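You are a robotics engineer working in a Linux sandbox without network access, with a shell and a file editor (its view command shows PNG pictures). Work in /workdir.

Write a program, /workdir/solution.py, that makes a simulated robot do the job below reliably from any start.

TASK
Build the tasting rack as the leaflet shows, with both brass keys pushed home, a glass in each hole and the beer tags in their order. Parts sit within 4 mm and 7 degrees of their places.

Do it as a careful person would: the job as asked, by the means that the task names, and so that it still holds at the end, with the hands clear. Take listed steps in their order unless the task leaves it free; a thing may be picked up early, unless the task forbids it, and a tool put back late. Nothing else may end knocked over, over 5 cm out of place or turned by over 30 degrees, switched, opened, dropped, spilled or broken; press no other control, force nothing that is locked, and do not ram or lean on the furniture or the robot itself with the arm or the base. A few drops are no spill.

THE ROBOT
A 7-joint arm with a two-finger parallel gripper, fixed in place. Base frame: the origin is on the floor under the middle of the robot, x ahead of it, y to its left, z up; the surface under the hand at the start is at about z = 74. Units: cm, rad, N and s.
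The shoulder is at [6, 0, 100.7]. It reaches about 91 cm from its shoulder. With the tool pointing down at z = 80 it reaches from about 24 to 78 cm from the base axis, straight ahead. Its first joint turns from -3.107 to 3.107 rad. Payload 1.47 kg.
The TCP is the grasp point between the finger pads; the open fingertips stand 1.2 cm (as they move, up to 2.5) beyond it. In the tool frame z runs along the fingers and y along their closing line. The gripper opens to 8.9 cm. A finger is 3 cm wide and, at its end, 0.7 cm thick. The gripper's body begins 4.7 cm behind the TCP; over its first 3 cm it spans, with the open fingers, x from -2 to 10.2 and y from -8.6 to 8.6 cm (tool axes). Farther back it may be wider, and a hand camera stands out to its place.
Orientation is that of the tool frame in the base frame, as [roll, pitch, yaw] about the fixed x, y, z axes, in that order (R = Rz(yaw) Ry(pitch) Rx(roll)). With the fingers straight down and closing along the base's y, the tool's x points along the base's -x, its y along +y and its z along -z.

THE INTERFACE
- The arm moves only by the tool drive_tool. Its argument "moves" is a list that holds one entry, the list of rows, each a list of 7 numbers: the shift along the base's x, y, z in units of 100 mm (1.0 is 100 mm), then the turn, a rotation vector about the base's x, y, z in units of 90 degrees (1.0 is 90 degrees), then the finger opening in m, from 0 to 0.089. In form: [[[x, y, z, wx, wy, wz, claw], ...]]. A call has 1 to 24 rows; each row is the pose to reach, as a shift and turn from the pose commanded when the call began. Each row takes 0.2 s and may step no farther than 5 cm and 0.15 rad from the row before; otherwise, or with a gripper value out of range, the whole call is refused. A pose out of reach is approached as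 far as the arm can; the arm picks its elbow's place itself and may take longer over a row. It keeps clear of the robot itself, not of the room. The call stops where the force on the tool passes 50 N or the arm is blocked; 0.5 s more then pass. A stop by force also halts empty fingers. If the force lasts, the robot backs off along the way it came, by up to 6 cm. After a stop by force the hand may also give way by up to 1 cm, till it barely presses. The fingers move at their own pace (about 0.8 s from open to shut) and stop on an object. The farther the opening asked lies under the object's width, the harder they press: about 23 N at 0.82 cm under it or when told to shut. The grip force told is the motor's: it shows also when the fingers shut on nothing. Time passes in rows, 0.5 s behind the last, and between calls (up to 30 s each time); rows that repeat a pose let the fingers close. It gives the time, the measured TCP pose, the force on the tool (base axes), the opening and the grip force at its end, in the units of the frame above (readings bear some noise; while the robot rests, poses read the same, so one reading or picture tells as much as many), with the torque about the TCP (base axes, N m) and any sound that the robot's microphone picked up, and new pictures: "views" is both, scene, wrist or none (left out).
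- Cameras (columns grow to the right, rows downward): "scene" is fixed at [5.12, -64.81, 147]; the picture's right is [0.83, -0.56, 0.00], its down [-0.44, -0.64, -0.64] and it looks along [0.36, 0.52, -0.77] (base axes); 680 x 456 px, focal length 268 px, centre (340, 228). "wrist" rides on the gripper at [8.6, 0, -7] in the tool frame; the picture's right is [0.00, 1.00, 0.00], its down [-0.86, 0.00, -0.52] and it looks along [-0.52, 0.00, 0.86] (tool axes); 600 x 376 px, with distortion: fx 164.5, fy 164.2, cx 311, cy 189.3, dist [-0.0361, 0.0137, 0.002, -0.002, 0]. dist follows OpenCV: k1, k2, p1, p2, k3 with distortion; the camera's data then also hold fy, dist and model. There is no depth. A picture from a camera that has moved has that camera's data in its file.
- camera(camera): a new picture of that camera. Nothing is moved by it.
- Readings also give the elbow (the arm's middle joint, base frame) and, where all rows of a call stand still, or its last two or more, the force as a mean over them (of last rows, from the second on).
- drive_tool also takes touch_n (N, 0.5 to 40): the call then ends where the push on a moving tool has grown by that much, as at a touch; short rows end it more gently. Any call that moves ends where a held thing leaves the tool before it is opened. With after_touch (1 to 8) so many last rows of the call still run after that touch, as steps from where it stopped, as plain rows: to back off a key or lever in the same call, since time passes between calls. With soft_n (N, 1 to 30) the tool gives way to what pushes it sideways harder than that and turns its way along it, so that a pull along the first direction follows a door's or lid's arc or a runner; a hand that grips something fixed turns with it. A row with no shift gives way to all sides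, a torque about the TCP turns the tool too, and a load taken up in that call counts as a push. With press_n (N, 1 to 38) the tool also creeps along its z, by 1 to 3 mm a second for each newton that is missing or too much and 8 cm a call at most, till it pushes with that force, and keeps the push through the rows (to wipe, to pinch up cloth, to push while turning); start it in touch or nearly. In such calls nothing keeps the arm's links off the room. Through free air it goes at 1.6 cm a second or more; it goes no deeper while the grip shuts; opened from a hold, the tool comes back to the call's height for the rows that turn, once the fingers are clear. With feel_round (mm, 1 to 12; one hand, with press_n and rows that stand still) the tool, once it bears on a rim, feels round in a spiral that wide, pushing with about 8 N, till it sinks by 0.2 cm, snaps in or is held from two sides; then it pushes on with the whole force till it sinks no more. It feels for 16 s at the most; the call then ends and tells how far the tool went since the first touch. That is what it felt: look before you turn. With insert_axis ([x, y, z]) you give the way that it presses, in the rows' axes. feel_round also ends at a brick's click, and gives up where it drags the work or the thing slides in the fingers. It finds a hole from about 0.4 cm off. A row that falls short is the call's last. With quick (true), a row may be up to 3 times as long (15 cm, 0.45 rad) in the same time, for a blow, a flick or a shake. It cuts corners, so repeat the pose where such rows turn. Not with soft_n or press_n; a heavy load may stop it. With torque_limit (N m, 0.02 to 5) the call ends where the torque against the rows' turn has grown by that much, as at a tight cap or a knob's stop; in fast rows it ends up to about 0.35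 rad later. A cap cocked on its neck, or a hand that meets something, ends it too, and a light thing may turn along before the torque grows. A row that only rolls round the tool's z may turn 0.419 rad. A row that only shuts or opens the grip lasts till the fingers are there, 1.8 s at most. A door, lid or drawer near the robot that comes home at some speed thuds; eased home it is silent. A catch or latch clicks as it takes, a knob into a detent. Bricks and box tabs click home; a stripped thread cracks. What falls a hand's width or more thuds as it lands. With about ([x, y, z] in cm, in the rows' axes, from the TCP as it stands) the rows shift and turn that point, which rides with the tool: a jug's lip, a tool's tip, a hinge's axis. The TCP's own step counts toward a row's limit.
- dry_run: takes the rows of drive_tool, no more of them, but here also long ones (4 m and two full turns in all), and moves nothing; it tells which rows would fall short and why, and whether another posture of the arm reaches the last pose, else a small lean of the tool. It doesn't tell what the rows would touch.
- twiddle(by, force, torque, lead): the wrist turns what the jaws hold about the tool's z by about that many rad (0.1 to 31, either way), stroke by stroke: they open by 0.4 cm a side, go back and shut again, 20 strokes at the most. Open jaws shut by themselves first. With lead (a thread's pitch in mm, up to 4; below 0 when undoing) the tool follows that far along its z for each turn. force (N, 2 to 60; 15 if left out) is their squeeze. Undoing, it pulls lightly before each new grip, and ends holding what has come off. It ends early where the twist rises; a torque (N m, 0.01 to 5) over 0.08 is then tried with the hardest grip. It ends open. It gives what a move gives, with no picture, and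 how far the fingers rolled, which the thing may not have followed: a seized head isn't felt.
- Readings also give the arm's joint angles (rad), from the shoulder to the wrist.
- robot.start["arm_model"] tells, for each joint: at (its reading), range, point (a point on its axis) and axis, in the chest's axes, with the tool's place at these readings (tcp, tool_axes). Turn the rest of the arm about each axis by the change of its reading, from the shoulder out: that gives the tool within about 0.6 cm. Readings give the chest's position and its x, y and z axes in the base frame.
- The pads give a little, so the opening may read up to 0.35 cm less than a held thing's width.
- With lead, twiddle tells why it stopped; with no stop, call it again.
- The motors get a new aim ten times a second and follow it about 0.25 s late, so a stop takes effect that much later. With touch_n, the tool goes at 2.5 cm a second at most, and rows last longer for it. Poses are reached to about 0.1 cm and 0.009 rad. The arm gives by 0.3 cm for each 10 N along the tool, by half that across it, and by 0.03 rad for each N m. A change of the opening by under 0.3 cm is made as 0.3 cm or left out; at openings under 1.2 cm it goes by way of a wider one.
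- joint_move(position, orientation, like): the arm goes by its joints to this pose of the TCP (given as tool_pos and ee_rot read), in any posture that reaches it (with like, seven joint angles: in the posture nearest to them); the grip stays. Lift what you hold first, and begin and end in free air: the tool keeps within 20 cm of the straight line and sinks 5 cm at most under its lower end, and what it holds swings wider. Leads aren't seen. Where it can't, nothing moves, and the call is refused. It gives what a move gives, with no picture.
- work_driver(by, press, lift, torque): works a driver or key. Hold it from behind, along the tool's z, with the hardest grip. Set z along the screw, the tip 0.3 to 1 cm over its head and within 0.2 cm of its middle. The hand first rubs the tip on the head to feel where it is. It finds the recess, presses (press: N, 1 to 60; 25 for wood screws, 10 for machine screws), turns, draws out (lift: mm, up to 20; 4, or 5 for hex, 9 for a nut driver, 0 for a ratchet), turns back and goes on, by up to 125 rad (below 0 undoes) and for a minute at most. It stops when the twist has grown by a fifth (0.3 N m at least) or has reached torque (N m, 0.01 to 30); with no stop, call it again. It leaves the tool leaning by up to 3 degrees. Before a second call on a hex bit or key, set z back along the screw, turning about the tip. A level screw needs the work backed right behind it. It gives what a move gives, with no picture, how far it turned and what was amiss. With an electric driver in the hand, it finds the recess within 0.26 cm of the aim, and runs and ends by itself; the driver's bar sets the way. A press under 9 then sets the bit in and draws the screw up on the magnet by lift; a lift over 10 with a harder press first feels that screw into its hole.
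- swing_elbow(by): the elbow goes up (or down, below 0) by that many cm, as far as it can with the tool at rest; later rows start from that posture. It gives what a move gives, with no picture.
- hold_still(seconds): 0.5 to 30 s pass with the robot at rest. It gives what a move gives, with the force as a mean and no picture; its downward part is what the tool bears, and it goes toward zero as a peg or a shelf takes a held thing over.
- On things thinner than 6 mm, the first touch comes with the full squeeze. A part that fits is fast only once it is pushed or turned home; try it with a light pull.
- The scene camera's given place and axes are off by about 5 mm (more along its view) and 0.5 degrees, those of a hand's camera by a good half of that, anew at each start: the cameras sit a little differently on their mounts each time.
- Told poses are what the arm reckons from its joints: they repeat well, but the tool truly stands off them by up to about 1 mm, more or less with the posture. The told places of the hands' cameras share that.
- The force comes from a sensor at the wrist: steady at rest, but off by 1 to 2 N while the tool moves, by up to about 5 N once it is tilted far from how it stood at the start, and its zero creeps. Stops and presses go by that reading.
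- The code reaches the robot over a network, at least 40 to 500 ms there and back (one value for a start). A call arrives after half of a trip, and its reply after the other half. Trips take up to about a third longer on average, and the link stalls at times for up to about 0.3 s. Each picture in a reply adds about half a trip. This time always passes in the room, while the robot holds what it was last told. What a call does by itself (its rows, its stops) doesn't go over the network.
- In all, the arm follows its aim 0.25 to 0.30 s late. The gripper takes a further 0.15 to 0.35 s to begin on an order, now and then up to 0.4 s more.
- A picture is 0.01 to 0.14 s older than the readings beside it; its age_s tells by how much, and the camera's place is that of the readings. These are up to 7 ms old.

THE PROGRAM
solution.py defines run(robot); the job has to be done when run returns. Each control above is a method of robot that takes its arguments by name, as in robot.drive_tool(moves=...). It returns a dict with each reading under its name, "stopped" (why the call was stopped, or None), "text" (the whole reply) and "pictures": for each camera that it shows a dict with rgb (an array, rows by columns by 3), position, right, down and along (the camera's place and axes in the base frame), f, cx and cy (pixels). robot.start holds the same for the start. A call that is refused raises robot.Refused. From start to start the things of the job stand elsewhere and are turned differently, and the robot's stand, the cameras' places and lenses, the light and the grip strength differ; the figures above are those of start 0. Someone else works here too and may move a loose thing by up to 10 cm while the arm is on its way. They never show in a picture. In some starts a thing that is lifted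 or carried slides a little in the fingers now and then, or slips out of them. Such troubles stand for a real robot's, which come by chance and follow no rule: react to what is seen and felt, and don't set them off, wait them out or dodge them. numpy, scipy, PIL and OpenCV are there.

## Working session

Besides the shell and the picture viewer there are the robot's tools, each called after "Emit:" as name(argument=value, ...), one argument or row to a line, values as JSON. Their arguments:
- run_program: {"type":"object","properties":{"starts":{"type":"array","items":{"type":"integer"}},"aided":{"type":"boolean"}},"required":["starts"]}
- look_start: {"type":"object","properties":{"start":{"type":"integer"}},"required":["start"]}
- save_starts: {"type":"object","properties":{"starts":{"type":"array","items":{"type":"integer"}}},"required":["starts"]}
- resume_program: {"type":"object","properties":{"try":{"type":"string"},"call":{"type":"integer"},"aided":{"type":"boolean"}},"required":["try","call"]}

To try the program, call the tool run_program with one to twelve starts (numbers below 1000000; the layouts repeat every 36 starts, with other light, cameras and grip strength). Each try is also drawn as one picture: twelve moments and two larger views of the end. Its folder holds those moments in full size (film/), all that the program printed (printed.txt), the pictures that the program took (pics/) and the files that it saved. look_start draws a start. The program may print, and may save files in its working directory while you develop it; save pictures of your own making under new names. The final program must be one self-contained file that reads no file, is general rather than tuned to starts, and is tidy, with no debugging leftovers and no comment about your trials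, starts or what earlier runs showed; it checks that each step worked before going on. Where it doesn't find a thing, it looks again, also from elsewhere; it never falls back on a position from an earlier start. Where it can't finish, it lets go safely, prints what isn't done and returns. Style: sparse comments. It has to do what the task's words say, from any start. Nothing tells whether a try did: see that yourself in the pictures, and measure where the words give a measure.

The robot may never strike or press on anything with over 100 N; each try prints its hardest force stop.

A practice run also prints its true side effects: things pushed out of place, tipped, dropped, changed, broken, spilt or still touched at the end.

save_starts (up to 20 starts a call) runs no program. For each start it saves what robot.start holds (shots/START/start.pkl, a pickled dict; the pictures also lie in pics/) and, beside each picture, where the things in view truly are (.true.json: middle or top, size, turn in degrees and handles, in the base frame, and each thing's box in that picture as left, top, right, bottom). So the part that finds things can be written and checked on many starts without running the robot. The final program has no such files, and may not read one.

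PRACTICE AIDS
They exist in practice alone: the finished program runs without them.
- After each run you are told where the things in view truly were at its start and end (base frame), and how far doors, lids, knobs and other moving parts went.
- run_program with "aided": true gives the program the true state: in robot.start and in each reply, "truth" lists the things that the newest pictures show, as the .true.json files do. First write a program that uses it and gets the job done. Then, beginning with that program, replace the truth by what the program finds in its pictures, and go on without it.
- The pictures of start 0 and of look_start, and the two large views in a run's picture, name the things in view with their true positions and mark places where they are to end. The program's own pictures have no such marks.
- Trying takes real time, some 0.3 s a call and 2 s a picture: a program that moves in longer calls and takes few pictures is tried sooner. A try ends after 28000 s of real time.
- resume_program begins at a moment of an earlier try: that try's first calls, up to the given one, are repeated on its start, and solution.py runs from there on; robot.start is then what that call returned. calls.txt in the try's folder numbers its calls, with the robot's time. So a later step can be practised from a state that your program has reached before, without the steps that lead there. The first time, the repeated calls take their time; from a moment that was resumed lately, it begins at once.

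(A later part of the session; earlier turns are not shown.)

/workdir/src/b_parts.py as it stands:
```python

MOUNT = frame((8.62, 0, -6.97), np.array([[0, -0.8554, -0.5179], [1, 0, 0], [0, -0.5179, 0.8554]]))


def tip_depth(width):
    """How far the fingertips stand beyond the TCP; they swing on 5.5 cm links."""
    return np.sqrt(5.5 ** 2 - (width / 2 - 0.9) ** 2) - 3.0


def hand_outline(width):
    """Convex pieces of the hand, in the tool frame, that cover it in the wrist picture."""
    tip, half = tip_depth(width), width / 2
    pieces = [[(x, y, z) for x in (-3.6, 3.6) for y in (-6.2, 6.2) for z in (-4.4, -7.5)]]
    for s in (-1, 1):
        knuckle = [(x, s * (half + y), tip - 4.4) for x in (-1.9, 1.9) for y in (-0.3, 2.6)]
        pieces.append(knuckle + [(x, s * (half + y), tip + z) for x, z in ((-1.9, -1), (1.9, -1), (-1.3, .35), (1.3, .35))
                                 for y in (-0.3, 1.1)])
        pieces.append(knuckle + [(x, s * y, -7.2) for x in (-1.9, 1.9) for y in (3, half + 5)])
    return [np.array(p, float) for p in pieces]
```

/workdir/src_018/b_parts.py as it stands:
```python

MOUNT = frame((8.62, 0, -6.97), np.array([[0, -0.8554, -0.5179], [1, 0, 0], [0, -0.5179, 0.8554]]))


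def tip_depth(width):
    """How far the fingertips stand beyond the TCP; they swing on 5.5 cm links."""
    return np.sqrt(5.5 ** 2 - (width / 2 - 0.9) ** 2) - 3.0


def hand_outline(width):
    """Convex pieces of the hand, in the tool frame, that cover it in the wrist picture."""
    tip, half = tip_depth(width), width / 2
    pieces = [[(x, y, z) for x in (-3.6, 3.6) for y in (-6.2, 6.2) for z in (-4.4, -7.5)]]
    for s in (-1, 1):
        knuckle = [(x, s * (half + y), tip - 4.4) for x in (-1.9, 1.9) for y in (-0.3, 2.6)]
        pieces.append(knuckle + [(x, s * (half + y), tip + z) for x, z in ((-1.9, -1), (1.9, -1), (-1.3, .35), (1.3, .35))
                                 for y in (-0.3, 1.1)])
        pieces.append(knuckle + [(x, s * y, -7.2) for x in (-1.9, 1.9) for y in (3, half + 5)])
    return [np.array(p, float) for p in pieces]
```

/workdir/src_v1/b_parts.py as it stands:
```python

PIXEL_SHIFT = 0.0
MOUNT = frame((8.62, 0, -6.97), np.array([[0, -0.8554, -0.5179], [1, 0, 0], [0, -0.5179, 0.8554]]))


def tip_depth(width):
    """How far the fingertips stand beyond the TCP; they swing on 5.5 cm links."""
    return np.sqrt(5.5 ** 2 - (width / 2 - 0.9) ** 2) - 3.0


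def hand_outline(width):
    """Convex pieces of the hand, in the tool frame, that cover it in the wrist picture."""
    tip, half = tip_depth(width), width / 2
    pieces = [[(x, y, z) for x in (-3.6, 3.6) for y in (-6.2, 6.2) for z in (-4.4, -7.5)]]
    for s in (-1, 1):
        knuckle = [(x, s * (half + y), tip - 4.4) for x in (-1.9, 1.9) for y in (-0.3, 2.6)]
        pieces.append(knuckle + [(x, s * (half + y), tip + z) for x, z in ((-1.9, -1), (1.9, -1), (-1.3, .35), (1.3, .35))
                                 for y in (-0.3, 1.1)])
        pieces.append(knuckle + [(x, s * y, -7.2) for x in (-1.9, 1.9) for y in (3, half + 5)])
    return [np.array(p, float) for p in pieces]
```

Emit:
run_program(
  starts=[63,64,65,66,67,68,69,70,71,45,52,36],
  aided=true,
)

```text
start 63: the program ran to its end; ended at 731 s after 360 calls; force stops 0; side effects: none; picture: runs/020_start63/film.png
truly, at the start (base frame, cm): flight paddle middle [45.0, 37.2, 75.1], turned -46.0 degrees; rack leg middle [10.2, 61.5, 78.9], turned -44.0 degrees; brass key middle [74.2, 29.9, 74.9], turned -124.0 degrees; rack leg middle [17.2, 68.7, 78.9], turned -44.0 degrees; brass key middle [53.9, 3.3, 74.9], turned -144.0 degrees; glass deck middle [32.1, 28.1, 74.6], turned 138.0 degrees; flight glass middle [32.3, 14.7, 78.8], turned -163.0 degrees; pilsner tag middle [21.6, 63.2, 76.6], turned -44.0 degrees; flight glass middle [84.7, 4.0, 78.8], turned 142.0 degrees; wheat tag middle [12.8, 54.2, 76.6], turned -44.0 degrees; flight glass middle [62.0, -9.0, 78.8], turned 149.0 degrees; pale ale tag middle [24.5, 66.2, 76.6], turned -44.0 degrees; flight glass middle [68.1, 20.2, 78.8], turned 74.0 degrees; amber tag middle [15.8, 57.2, 76.6], turned -44.0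 degrees; flight glass middle [66.0, 0.2, 78.8], turned -75.0 degrees; stout tag middle [18.7, 60.2, 76.6], turned -44.0 degrees
truly, at the end (base frame, cm): flight paddle middle [45.0, 37.2, 75.0], turned -46.0 degrees; rack leg middle [56.2, 28.4, 79.4], turned -46.0 degrees; brass key middle [56.3, 28.2, 82.0], turned -46.0 degrees; rack leg middle [32.1, 53.4, 79.4], turned -46.0 degrees; brass key middle [31.9, 53.6, 82.0], turned 134.0 degrees; glass deck middle [44.1, 40.9, 80.5], turned -46.0 degrees; flight glass middle [52.7, 32.0, 80.9], turned 135.0 degrees; pilsner tag middle [31.0, 45.4, 77.0], turned -46.0 degrees; flight glass middle [35.5, 50.0, 80.9], turned -115.0 degrees; wheat tag middle [35.2, 41.0, 77.0], turned 134.0 degrees; flight glass middle [48.5, 36.5, 80.9], turned 133.0 degrees; pale ale tag middle [39.5, 36.5, 77.0], turned -47.0 degrees; flight glass middle [39.9, 45.3, 80.9], turned 178.0 degrees; amber tag middle [43.9, 32.0, 77.0], turned -46.0 degrees; flight glass middle [44.1, 40.9, 80.9], turned 44.0 degrees; stout tag middle [48.2, 27.6, 77.0], turned -46.0 degrees
Trouble: the key slipped out of the fingers
Trouble: the wheat tag slipped out of the fingers

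start 64: the program ran to its end; ended at 632 s after 323 calls; force stops 0; side effects: none; picture: runs/020_start64/film.png
truly, at the start (base frame, cm): flight paddle middle [43.6, 41.4, 75.1], turned -45.0 degrees; rack leg middle [9.0, 67.0, 78.9], turned -63.0 degrees; brass key middle [28.9, 39.1, 74.9], turned 127.0 degrees; rack leg middle [18.0, 71.5, 78.9], turned -63.0 degrees; brass key middle [52.6, -1.6, 74.9], turned -127.0 degrees; glass deck middle [21.6, 31.6, 74.6], turned 135.0 degrees; flight glass middle [49.4, 17.1, 78.8], turned 119.0 degrees; pilsner tag middle [20.4, 64.8, 76.6], turned -63.0 degrees; flight glass middle [70.1, -5.1, 78.8], turned 66.0 degrees; wheat tag middle [9.1, 59.2, 76.6], turned -63.0 degrees; flight glass middle [35.5, 31.0, 78.8], turned 151.0 degrees; pale ale tag middle [24.1, 66.7, 76.6], turned -63.0 degrees; flight glass middle [73.1, 13.9, 78.8], turned -18.0 degrees; amber tag middle [12.9, 61.1, 76.6], turned -63.0 degrees; flight glass middle [59.8, 15.8, 78.8], turned -61.0 degrees; stout tag middle [16.6, 63.0, 76.6], turned -63.0 degrees
truly, at the end (base frame, cm): flight paddle middle [43.6, 41.4, 75.0], turned -45.0 degrees; rack leg middle [55.0, 32.9, 79.4], turned -45.0 degrees; brass key middle [55.1, 32.7, 82.0], turned -45.0 degrees; rack leg middle [30.4, 57.4, 79.4], turned -45.0 degrees; brass key middle [30.2, 57.6, 82.0], turned 135.0 degrees; glass deck middle [42.7, 45.2, 80.5], turned -45.0 degrees; flight glass middle [47.1, 40.8, 80.9], turned 74.0 degrees; pilsner tag middle [29.3, 49.4, 77.0], turned -45.0 degrees; flight glass middle [38.2, 49.6, 80.9], turned -174.0 degrees; wheat tag middle [33.7, 45.0, 77.0], turned -45.0 degrees; flight glass middle [51.5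, 36.4, 80.9], turned 76.0 degrees; pale ale tag middle [38.1, 40.6, 77.0], turned -45.0 degrees; flight glass middle [33.9, 53.9, 80.9], turned 73.0 degrees; amber tag middle [42.6, 36.2, 77.0], turned -45.0 degrees; flight glass middle [42.6, 45.3, 80.9], turned 44.0 degrees; stout tag middle [46.9, 31.9, 77.0], turned -45.0 degrees
Trouble: the key slipped out of the fingers

start 65: the program ran to its end; ended at 518 s after 261 calls; force stops 0; side effects: none; picture: runs/020_start65/film.png
truly, at the start (base frame, cm): flight paddle middle [43.1, -12.7, 75.1], turned -92.0 degrees; rack leg middle [41.6, 31.1, 78.9], turned -96.0 degrees; brass key middle [29.4, -32.8, 74.9], turned 96.0 degrees; rack leg middle [51.5, 30.0, 78.9], turned -96.0 degrees; brass key middle [59.7, -53.5, 74.9], turned -30.0 degrees; glass deck middle [26.5, 5.2, 74.6], turned -92.0 degrees; flight glass middle [27.9, -25.8, 78.8], turned -81.0 degrees; pilsner tag middle [50.0, 23.1, 76.6], turned -96.0 degrees; flight glass middle [45.1, -63.4, 78.8], turned 1.0 degrees; wheat tag middle [37.4, 24.5, 76.6], turned -96.0 degrees; flight glass middle [47.7, -47.3, 78.8], turned 163.0 degrees; pale ale tag middle [54.1, 22.7, 76.6], turned -96.0 degrees; flight glass middle [63.0, -42.8, 78.8], turned 80.0 degrees; amber tag middle [41.6, 24.1, 76.6], turned -96.0 degrees; flight glass middle [39.8, -54.0, 78.8], turned 78.0 degrees; stout tag middle [45.8, 23.6, 76.6], turned -96.0 degrees
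truly, at the end (base frame, cm): flight paddle middle [43.1, -12.7, 75.0], turned -92.0 degrees; rack leg middle [44.7, -26.8, 79.4], turned -92.0 degrees; brass key middle [44.7, -27.1, 82.0], turned -92.0 degrees; rack leg middle [45.9, 7.9, 79.4], turned -92.0 degrees; brass key middle [46.0, 8.2, 82.0], turned 88.0 degrees; glass deck middle [45.4, -9.4, 80.5], turned 88.0 degrees; flight glass middle [44.9, -21.7, 80.9], turned -113.0 degrees; pilsner tag middle [39.3, 3.2, 77.0], turned -92.0 degrees; flight glass middle [45.7, 2.9, 80.9], turned 119.0 degrees; wheat tag middle [39.1, -3.0, 77.0], turned -92.0 degrees; flight glass middle [45.1, -15.6, 80.9], turned 131.0 degrees; pale ale tag middle [38.9, -9.2, 77.0], turned -92.0 degrees; flight glass middle [45.6, -3.3, 80.9], turned 32.0 degrees; amber tag middle [38.7, -15.4, 77.0], turned -92.0 degrees; flight glass middle [45.3, -9.4, 80.9], turned 60.0 degrees; stout tag middle [38.4, -21.6, 77.0], turned -92.0 degrees

start 66: the program ran to its end; ended at 576 s after 278 calls; force stops 0; side effects: none; picture: runs/020_start66/film.png
truly, at the start (base frame, cm): flight paddle middle [56.8, 0.2, 75.1], turned -92.0 degrees; rack leg middle [44.0, 42.9, 78.9], turned -104.0 degrees; brass key middle [51.2, -43.8, 74.9], turned 65.0 degrees; rack leg middle [53.6, 40.4, 78.9], turned -104.0 degrees; brass key middle [30.1, -9.8, 74.9], turned -101.0 degrees; glass deck middle [40.3, -1.6, 74.6], turned -85.0 degrees; flight glass middle [38.8, -26.0, 78.8], turned -178.0 degrees; pilsner tag middle [51.1, 33.8, 76.6], turned -104.0 degrees; flight glass middle [73.5, -35.3, 78.8], turned 168.0 degrees; wheat tag middle [38.9, 37.0, 76.6], turned -104.0 degrees; flight glass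 middle [43.3, -38.2, 78.8], turned 165.0 degrees; pale ale tag middle [55.2, 32.8, 76.6], turned -104.0 degrees; flight glass middle [32.1, -43.1, 78.8], turned 12.0 degrees; amber tag middle [43.0, 35.9, 76.6], turned -104.0 degrees; flight glass middle [70.2, -25.4, 78.8], turned 167.0 degrees; stout tag middle [47.1, 34.9, 76.6], turned -104.0 degrees
truly, at the end (base frame, cm): flight paddle middle [56.8, 0.2, 75.0], turned -92.0 degrees; rack leg middle [58.4, -14.0, 79.4], turned -92.0 degrees; brass key middle [58.4, -14.2, 82.0], turned -92.0 degrees; rack leg middle [59.5, 20.8, 79.4], turned -92.0 degrees; brass key middle [59.5, 21.0, 82.0], turned 88.0 degrees; glass deck middle [59.0, 3.4, 80.5], turned 88.0 degrees; flight glass middle [58.6, -8.9, 80.9], turned 151.0 degrees; pilsner tag middle [52.9, 16.0, 77.0], turned -92.0 degrees; flight glass middle [59.4, 15.8, 80.9], turned -105.0 degrees; wheat tag middle [52.8, 9.8, 77.0], turned -92.0 degrees; flight glass middle [59.0, 3.4, 80.9], turned -76.0 degrees; pale ale tag middle [52.6, 3.6, 77.0], turned -92.0 degrees; flight glass middle [58.8, -2.8, 80.9], turned -5.0 degrees; amber tag middle [52.4, -2.6, 77.0], turned -92.0 degrees; flight glass middle [59.1, 9.6, 80.9], turned -104.0 degrees; stout tag middle [52.2, -8.8, 77.0], turned -92.0 degrees

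start 67: the program ran to its end; ended at 561 s after 297 calls; force stops 0; side effects: none; picture: runs/020_start67/film.png
truly, at the start (base frame, cm): flight paddle middle [55.1, -4.7, 75.1], turned -95.0 degrees; rack leg middle [50.2, 33.9, 78.9], turned -99.0 degrees; brass key middle [52.0, -31.7, 74.9], turned 139.0 degrees; rack leg middle [60.1, 32.3, 78.9], turned -99.0 degrees; brass key middle [39.6, -39.8, 74.9], turned 179.0 degrees; glass deck middle [41.7, -4.1, 74.6], turned -89.0 degrees; flight glass middle [34.6, -31.6, 78.8], turned 12.0 degrees; pilsner tag middle [58.3, 25.6, 76.6], turned -99.0 degrees; flight glass middle [36.9, -46.4, 78.8], turned 66.0 degrees; wheat tag middle [45.8, 27.5, 76.6], turned -99.0 degrees; flight glass middle [31.5, -11.7, 78.8], turned -112.0 degrees; pale ale tag middle [62.4, 24.9, 76.6], turned -99.0 degrees; flight glass middle [59.6, -44.5, 78.8], turned 168.0 degrees; amber tag middle [50.0, 26.8, 76.6], turned -99.0 degrees; flight glass middle [61.7, -34.2, 78.8], turned -148.0 degrees; stout tag middle [54.1, 26.2, 76.6], turned -99.0 degrees
truly, at the end (base frame, cm): flight paddle middle [55.1, -4.7, 75.0], turned -96.0 degrees; rack leg middle [55.7, -18.9, 79.4], turned -96.0 degrees; brass key middle [55.7, -19.1, 82.0], turned -96.0 degrees; rack leg middle [59.1, 15.8, 79.4], turned -95.0 degrees; brass key middle [59.1, 16.0, 82.0], turned 85.0 degrees; glass deck middle [57.4, -1.5, 80.5], turned 85.0 degrees; flight glass middle [56.7, -7.8, 80.9], turned -23.0 degrees; pilsner tag middle [52.2, 11.4, 77.0], turned -95.0 degrees; flight glass middle [57.5, -1.5, 80.9], turned -164.0 degrees; wheat tag middle [51.7, 5.2, 77.0], turned -95.0 degrees; flight glass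 middle [56.2, -13.9, 80.9], turned -162.0 degrees; pale ale tag middle [51.1, -0.9, 77.0], turned -96.0 degrees; flight glass middle [58.7, 10.8, 80.9], turned -92.0 degrees; amber tag middle [50.4, -7.1, 77.0], turned -96.0 degrees; flight glass middle [58.1, 4.7, 80.9], turned -48.0 degrees; stout tag middle [49.9, -13.3, 77.0], turned -95.0 degrees

start 68: the program ran to its end; ended at 501 s after 264 calls; force stops 0; side effects: none; picture: runs/020_start68/film.png
truly, at the start (base frame, cm): flight paddle middle [53.7, 6.0, 75.1], turned -103.0 degrees; rack leg middle [37.4, 48.4, 78.9], turned -67.0 degrees; brass key middle [44.8, -22.1, 74.9], turned -129.0 degrees; rack leg middle [46.6, 52.4, 78.9], turned -67.0 degrees; brass key middle [29.5, -1.9, 74.9], turned 102.0 degrees; glass deck middle [36.2, 14.3, 74.6], turned -88.0 degrees; flight glass middle [35.8, -31.2, 78.8], turned 0.0 degrees; pilsner tag middle [48.6, 45.7, 76.6], turned -67.0 degrees; flight glass middle [40.6, -40.5, 78.8], turned 77.0 degrees; wheat tag middle [37.1, 40.7, 76.6], turned -67.0 degrees; flight glass middle [75.4, -22.0, 78.8], turned -75.0 degrees; pale ale tag middle [52.5, 47.4, 76.6], turned -67.0 degrees; flight glass middle [58.3, -34.5, 78.8], turned 72.0 degrees; amber tag middle [40.9, 42.3, 76.6], turned -67.0 degrees; flight glass middle [37.6, -12.8, 78.8], turned 28.0 degrees; stout tag middle [44.8, 44.0, 76.6], turned -67.0 degrees
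truly, at the end (base frame, cm): flight paddle middle [53.7, 6.0, 75.0], turned -103.0 degrees; rack leg middle [52.5, -8.1, 79.4], turned -103.0 degrees; rack leg middle [60.2, 25.8, 79.4], turned -103.0 degrees; brass key middle [52.4, -8.4, 82.0], turned -103.0 degrees; glass deck middle [56.3, 8.8, 80.5], turned 77.0 degrees; flight glass middle [54.9, 2.7, 80.9], turned 107.0 degrees; pilsner tag middle [52.8, 22.3, 77.0], turned -103.0 degrees; flight glass middle [56.4, 8.8, 80.9], turned -176.0 degrees; wheat tag middle [51.5, 16.3, 77.0], turned -103.0 degrees; flight glass middle [59.1, 20.9, 80.9], turned -12.0 degrees; pale ale tag middle [50.2, 10.3, 77.0], turned -103.0 degrees; flight glass middle [57.8, 14.8, 80.9], turned 166.0 degrees; amber tag middle [48.8, 4.2, 77.0], turned -103.0 degrees; flight glass middle [53.6, -3.2, 80.9], turned 105.0 degrees; stout tag middle [47.4, -1.8, 77.0], turned -103.0 degrees; leaflet middle [79.5, 9.5, 87.3], turned -97.0 degrees

start 69: the program ran to its end; ended at 661 s after 307 calls; force stops 0; side effects: none; picture: runs/020_start69/film.png
truly, at the start (base frame, cm): flight paddle middle [55.9, -16.1, 75.1], turned -93.0 degrees; rack leg middle [38.6, 22.0, 78.9], turned -91.0 degrees; brass key middle [30.5, -16.1, 74.9], turned 178.0 degrees; rack leg middle [48.6, 21.9, 78.9], turned -91.0 degrees; brass key middle [66.0, -46.3, 74.9], turned -124.0 degrees; glass deck middle [40.3, -22.9, 74.6], turned -97.0 degrees; flight glass middle [39.9, -68.4, 78.8], turned -176.0 degrees; pilsner tag middle [47.7, 14.9, 76.6], turned -91.0 degrees; flight glass middle [32.2, -54.7, 78.8], turned 100.0 degrees; wheat tag middle [35.1, 15.1, 76.6], turned -91.0 degrees; flight glass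 middle [52.2, -47.6, 78.8], turned 2.0 degrees; pale ale tag middle [51.9, 14.8, 76.6], turned -91.0 degrees; flight glass middle [43.0, -56.7, 78.8], turned -141.0 degrees; amber tag middle [39.3, 15.0, 76.6], turned -91.0 degrees; flight glass middle [72.6, -38.3, 78.8], turned 15.0 degrees; stout tag middle [43.5, 15.0, 76.6], turned -91.0 degrees
truly, at the end (base frame, cm): flight paddle middle [55.9, -16.1, 75.0], turned -93.0 degrees; rack leg middle [57.1, -30.3, 79.4], turned -93.0 degrees; brass key middle [59.0, 4.7, 82.0], turned 87.0 degrees; rack leg middle [59.0, 4.4, 79.4], turned -93.0 degrees; brass key middle [57.1, -30.6, 82.0], turned -93.0 degrees; glass deck middle [58.0, -12.9, 80.5], turned 87.0 degrees; flight glass middle [58.4, -6.6, 80.9], turned 166.0 degrees; pilsner tag middle [52.3, -0.2, 77.0], turned -93.0 degrees; flight glass middle [57.4, -25.4, 80.9], turned 82.0 degrees; wheat tag middle [52.0, -6.4, 77.0], turned -93.0 degrees; flight glass middle [57.7, -19.1, 80.9], turned -18.0 degrees; pale ale tag middle [51.7, -12.6, 77.0], turned -93.0 degrees; flight glass middle [58.1, -12.9, 80.9], turned -159.0 degrees; amber tag middle [51.4, -18.8, 77.0], turned -93.0 degrees; flight glass middle [58.7, -0.6, 80.9], turned 102.0 degrees; stout tag middle [51.1, -24.9, 77.0], turned -93.0 degrees
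Trouble: the key slipped out of the fingers

start 70: the program ran to its end; ended at 507 s after 259 calls; force stops 0; side effects: none; picture: runs/020_start70/film.png
truly, at the start (base frame, cm): flight paddle middle [47.2, 33.0, 75.1], turned -51.0 degrees; rack leg middle [21.8, 62.7, 78.9], turned -49.0 degrees; brass key middle [68.2, -14.9, 74.9], turned 50.0 degrees; rack leg middle [29.4, 69.3, 78.9], turned -49.0 degrees; brass key middle [31.5, 19.6, 74.9], turned 115.0 degrees; glass deck middle [36.8, 24.4, 74.6], turned -44.0 degrees; flight glass middle [61.6, -2.2, 78.8], turned -127.0 degrees; pilsner tag middle [33.4, 63.5, 76.6], turned -49.0 degrees; flight glass middle [80.8, 0.7, 78.8], turned 71.0 degrees; wheat tag middle [23.9, 55.2, 76.6], turned -49.0 degrees; flight glass middle [73.8, 18.6, 78.8], turned -167.0 degrees; pale ale tag middle [36.5, 66.2, 76.6], turned -49.0 degrees; flight glass middle [70.8, 4.7, 78.8], turned -2.0 degrees; amber tag middle [27.0, 57.9, 76.6], turned -49.0 degrees; flight glass middle [51.6, -0.6, 78.8], turned -31.0 degrees; stout tag middle [30.2, 60.7, 76.6], turned -49.0 degrees
truly, at the end (base frame, cm): flight paddle middle [47.2, 33.0, 75.0], turned -51.0 degrees; rack leg middle [57.8, 23.4, 79.4], turned -51.0 degrees; brass key middle [35.5, 50.4, 82.0], turned 129.0 degrees; rack leg middle [35.7, 50.2, 79.4], turned -51.0 degrees; brass key middle [58.0, 23.2, 82.0], turned -51.0 degrees; glass deck middle [46.7, 36.9, 80.5], turned 129.0 degrees; flight glass middle [50.8, 32.1, 80.9], turned -162.0 degrees; pilsner tag middle [33.9, 42.3, 77.0], turned -51.0 degrees; flight glass middle [38.8, 46.5, 80.9], turned 170.0 degrees; wheat tag middle [37.8, 37.5, 77.0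], turned -50.0 degrees; flight glass middle [42.7, 41.7, 80.9], turned -67.0 degrees; pale ale tag middle [41.8, 32.7, 77.0], turned -50.0 degrees; flight glass middle [46.7, 37.0, 80.9], turned 112.0 degrees; amber tag middle [45.7, 27.9, 77.0], turned -51.0 degrees; flight glass middle [54.5, 27.3, 80.9], turned -66.0 degrees; stout tag middle [49.6, 23.2, 77.0], turned -50.0 degrees

start 71: the program ran to its end; ended at 560 s after 292 calls; force stops 0; side effects: none; picture: runs/020_start71/film.png
truly, at the start (base frame, cm): flight paddle middle [52.1, 31.8, 75.1], turned 140.0 degrees; rack leg middle [9.6, 49.4, 78.9], turned -19.0 degrees; brass key middle [51.7, -3.0, 74.9], turned 162.0 degrees; rack leg middle [12.8, 58.9, 78.9], turned -19.0 degrees; brass key middle [72.2, -4.5, 74.9], turned -161.0 degrees; glass deck middle [35.3, 21.0, 74.6], turned -39.0 degrees; flight glass middle [65.6, -11.9, 78.8], turned 53.0 degrees; pilsner tag middle [19.2, 55.8, 76.6], turned -19.0 degrees; flight glass middle [85.0, -1.5, 78.8], turned -166.0 degrees; wheat tag middle [15.1, 43.9, 76.6], turned -19.0 degrees; flight glass middle [58.3, 7.2, 78.8], turned -116.0 degrees; pale ale tag middle [20.5, 59.8, 76.6], turned -19.0 degrees; flight glass middle [77.9, 3.2, 78.8], turned -130.0 degrees; amber tag middle [16.5, 47.9, 76.6], turned -19.0 degrees; flight glass middle [87.3, 19.6, 78.8], turned 50.0 degrees; stout tag middle [17.8, 51.9, 76.6], turned -19.0 degrees
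truly, at the end (base frame, cm): flight paddle middle [52.1, 31.8, 75.0], turned 140.0 degrees; rack leg middle [40.0, 39.3, 79.4], turned 140.0 degrees; brass key middle [66.9, 16.9, 82.0], turned -40.0 degrees; rack leg middle [66.8, 17.1, 79.4], turned 140.0 degrees; brass key middle [39.7, 39.4, 82.0], turned 140.0 degrees; glass deck middle [53.4, 28.2, 80.5], turned -40.0 degrees; flight glass middle [48.5, 32.2, 80.9], turned 43.0 degrees; pilsner tag middle [67.0, 25.2, 77.0], turned 140.0 degrees; flight glass middle [58.1, 24.2, 80.9], turned 169.0 degrees; wheat tag middle [62.2, 29.1, 77.0], turned 140.0 degrees; flight glass middle [44.1, 36.1, 80.9], turned -159.0 degrees; pale ale tag middle [57.4, 33.1, 77.0], turned 140.0 degrees; flight glass middle [53.4, 28.2, 80.9], turned -155.0 degrees; amber tag middle [52.7, 37.0, 77.0], turned 140.0 degrees; flight glass middle [62.9, 20.2, 80.9], turned 26.0 degrees; stout tag middle [47.9, 41.0, 77.0], turned 140.0 degrees

start 45: the program ran to its end; ended at 518 s after 266 calls; force stops 0; side effects: none; picture: runs/020_start45/film.png
truly, at the start (base frame, cm): flight paddle middle [50.8, 35.9, 75.1], turned -43.0 degrees; rack leg middle [15.5, 60.4, 78.9], turned -43.0 degrees; brass key middle [39.7, 30.4, 74.9], turned -175.0 degrees; rack leg middle [22.3, 67.7, 78.9], turned -43.0 degrees; brass key middle [68.7, 32.5, 74.9], turned 126.0 degrees; glass deck middle [21.8, 32.6, 74.6], turned -37.0 degrees; flight glass middle [57.1, -2.7, 78.8], turned -45.0 degrees; pilsner tag middle [26.9, 62.3, 76.6], turned -43.0 degrees; flight glass middle [73.6, 12.1, 78.8], turned -92.0 degrees; wheat tag middle [18.3, 53.1, 76.6], turned -43.0 degrees; flight glass middle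 [73.5, -7.3, 78.8], turned 45.0 degrees; pale ale tag middle [29.8, 65.4, 76.6], turned -43.0 degrees; flight glass middle [58.8, 7.0, 78.8], turned 121.0 degrees; amber tag middle [21.1, 56.2, 76.6], turned -43.0 degrees; flight glass middle [66.4, 1.6, 78.8], turned 126.0 degrees; stout tag middle [24.0, 59.3, 76.6], turned -43.0 degrees
truly, at the end (base frame, cm): flight paddle middle [50.8, 35.9, 75.0], turned -43.0 degrees; rack leg middle [62.5, 27.7, 79.4], turned -43.0 degrees; brass key middle [36.8, 51.6, 82.0], turned 137.0 degrees; rack leg middle [37.0, 51.5, 79.4], turned -43.0 degrees; brass key middle [62.7, 27.6, 82.0], turned -43.0 degrees; glass deck middle [49.8, 39.6, 80.5], turned 137.0 degrees; flight glass middle [58.9, 31.2, 80.9], turned -73.0 degrees; pilsner tag middle [36.3, 43.3, 77.0], turned -43.0 degrees; flight glass middle [40.7, 48.1, 80.9], turned 0.0 degrees; wheat tag middle [40.9, 39.1, 77.0], turned -43.0 degrees; flight glass middle [45.3, 43.8, 80.9], turned 167.0 degrees; pale ale tag middle [45.4, 34.9, 77.0], turned -43.0 degrees; flight glass middle [54.4, 35.3, 80.9], turned 77.0 degrees; amber tag middle [49.9, 30.7, 77.0], turned -43.0 degrees; flight glass middle [49.8, 39.5, 80.9], turned 98.0 degrees; stout tag middle [54.5, 26.5, 77.0], turned -43.0 degrees

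start 52: the program ran to its end; ended at 548 s after 266 calls; force stops 0; side effects: none; picture: runs/020_start52/film.png
truly, at the start (base frame, cm): flight paddle middle [47.5, 3.7, 75.1], turned -90.0 degrees; rack leg middle [42.1, 48.1, 78.9], turned -119.0 degrees; brass key middle [56.2, 1.3, 74.9], turned 113.0 degrees; rack leg middle [50.8, 43.2, 78.9], turned -119.0 degrees; brass key middle [29.6, -17.5, 74.9], turned -73.0 degrees; glass deck middle [29.5, 8.4, 74.6], turned 78.0 degrees; flight glass middle [57.8, -39.1, 78.8], turned -11.0 degrees; pilsner tag middle [46.7, 37.5, 76.6], turned -119.0 degrees; flight glass middle [47.5, -26.1, 78.8], turned 14.0 degrees; wheat tag middle [35.7, 43.7, 76.6], turned -119.0 degrees; flight glass middle [30.7, -29.2, 78.8], turned -48.0 degrees; pale ale tag middle [50.4, 35.5, 76.6], turned -119.0 degrees; flight glass middle [47.8, -35.1, 78.8], turned 98.0 degrees; amber tag middle [39.4, 41.6, 76.6], turned -119.0 degrees; flight glass middle [64.1, -28.9, 78.8], turned -65.0 degrees; stout tag middle [43.1, 39.6, 76.6], turned -119.0 degrees
truly, at the end (base frame, cm): flight paddle middle [47.5, 3.7, 75.0], turned -90.0 degrees; rack leg middle [49.5, -10.4, 79.4], turned -90.0 degrees; brass key middle [49.6, -10.6, 82.0], turned -90.0 degrees; rack leg middle [49.5, 24.4, 79.4], turned -90.0 degrees; brass key middle [49.5, 24.7, 82.0], turned 90.0 degrees; glass deck middle [49.5, 7.1, 80.5], turned -90.0 degrees; flight glass middle [49.5, 13.2, 80.9], turned 93.0 degrees; pilsner tag middle [43.1, 19.4, 77.0], turned -90.0 degrees; flight glass middle [49.6, 0.8, 80.9], turned 120.0 degrees; wheat tag middle [43.1, 13.2, 77.0], turned -90.0 degrees; flight glass middle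 [49.6, -5.4, 80.9], turned -78.0 degrees; pale ale tag middle [43.1, 7.0, 77.0], turned -90.0 degrees; flight glass middle [49.6, 7.0, 80.9], turned -150.0 degrees; amber tag middle [43.1, 0.8, 77.0], turned -90.0 degrees; flight glass middle [49.5, 19.4, 80.9], turned 25.0 degrees; stout tag middle [43.1, -5.4, 77.0], turned -90.0 degrees

start 36: the program ran to its end; ended at 662 s after 326 calls; force stops 0; side effects: none; picture: runs/020_start36/film.png
truly, at the start (base frame, cm): flight paddle middle [46.3, 2.3, 75.1], turned -88.0 degrees; rack leg middle [45.8, 49.1, 78.9], turned -113.0 degrees; brass key middle [58.2, -7.0, 74.9], turned 56.0 degrees; rack leg middle [55.0, 45.2, 78.9], turned -113.0 degrees; brass key middle [35.6, -21.8, 74.9], turned 105.0 degrees; glass deck middle [30.3, 11.6, 74.6], turned -91.0 degrees; flight glass middle [46.2, -38.6, 78.8], turned -157.0 degrees; pilsner tag middle [51.6, 39.0, 76.6], turned -113.0 degrees; flight glass middle [26.7, -28.9, 78.8], turned 7.0 degrees; wheat tag middle [40.0, 43.9, 76.6], turned -113.0 degrees; flight glass middle [48.3, -28.6, 78.8], turned -18.0 degrees; pale ale tag middle [55.4, 37.4, 76.6], turned -113.0 degrees; flight glass middle [69.9, -29.8, 78.8], turned -89.0 degrees; amber tag middle [43.8, 42.3, 76.6], turned -113.0 degrees; flight glass middle [61.2, -25.0, 78.8], turned 139.0 degrees; stout tag middle [47.7, 40.7, 76.6], turned -113.0 degrees
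truly, at the end (base frame, cm): flight paddle middle [46.3, 2.3, 75.0], turned -88.0 degrees; rack leg middle [48.8, -11.6, 79.4], turned -88.0 degrees; brass key middle [47.5, 23.4, 82.0], turned 92.0 degrees; rack leg middle [47.5, 23.1, 79.4], turned -88.0 degrees; brass key middle [48.8, -11.9, 82.0], turned -88.0 degrees; glass deck middle [48.2, 5.8, 80.5], turned 92.0 degrees; flight glass middle [48.2, 5.8, 80.9], turned -38.0 degrees; pilsner tag middle [41.3, 17.9, 77.0], turned -88.0 degrees; flight glass middle [48.7, -6.7, 80.9], turned -6.0 degrees; wheat tag middle [41.6, 11.7, 77.0], turned -88.0 degrees; flight glass middle [48.5, -0.3, 80.9], turned -61.0 degrees; pale ale tag middle [41.8, 5.4, 77.0], turned -88.0 degrees; flight glass middle [47.8, 18.1, 80.9], turned 4.0 degrees; amber tag middle [42.0, -0.7, 77.0], turned -88.0 degrees; flight glass middle [48.0, 12.0, 80.9], turned -114.0 degrees; stout tag middle [42.3, -6.9, 77.0], turned -88.0 degrees
Trouble: the wheat tag slipped out of the fingers
Trouble: the glass has been moved
```

```bash
cd /workdir; OMP_NUM_THREADS=1 python3 verdict.py 020; ls runs | tail -20; wc -l src/*.py; cat build.sh
```

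```text
020_start36 worst 0.25 OK t=662
020_start45 worst 0.15 OK t=518
020_start52 worst 0.12 OK t=547
020_start63 worst 0.15 OK t=730
020_start64 worst 0.18 OK t=632
020_start65 worst 0.21 OK t=517
020_start66 worst 0.16 OK t=576
020_start67 worst 0.20 OK t=561
020_start68 worst 0.18 OK t=500
020_start69 worst 0.13 OK t=660
020_start70 worst 0.25 OK t=507
020_start71 worst 0.26 OK t=559
019_start41
019_start54
019_start55
019_start56
019_start57
019_start58
019_start61
019_start62
020_start36
020_start45
020_start52
020_start63
020_start64
020_start65
020_start66
020_start67
020_start68
020_start69
020_start70
020_start71
   65 src/a_base.py
   19 src/b_parts.py
   59 src/c2_shapes.py
  216 src/c_fit.py
   62 src/d_kin.py
  100 src/e_arm.py
  109 src/f2_hull.py
  268 src/f_find.py
  112 src/g_plan.py
  197 src/h_table.py
   72 src/i_grips.py
  327 src/j_hand.py
  331 src/k_build.py
 1937 total
#!/bin/bash
cd /workdir
SRC="src/a_base.py src/b_parts.py src/c_fit.py src/c2_shapes.py src/d_kin.py src/e_arm.py src/f_find.py src/f2_hull.py src/g_plan.py src/h_table.py src/i_grips.py src/j_hand.py src/k_build.py"
if [ "$1" = final ]; then cat $SRC | grep -v -E '^\s*log\(' > solution.py
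else cat $SRC devlog.py $1 > solution.py; fi
python3 -c "import solution" && wc -l solution.py
```

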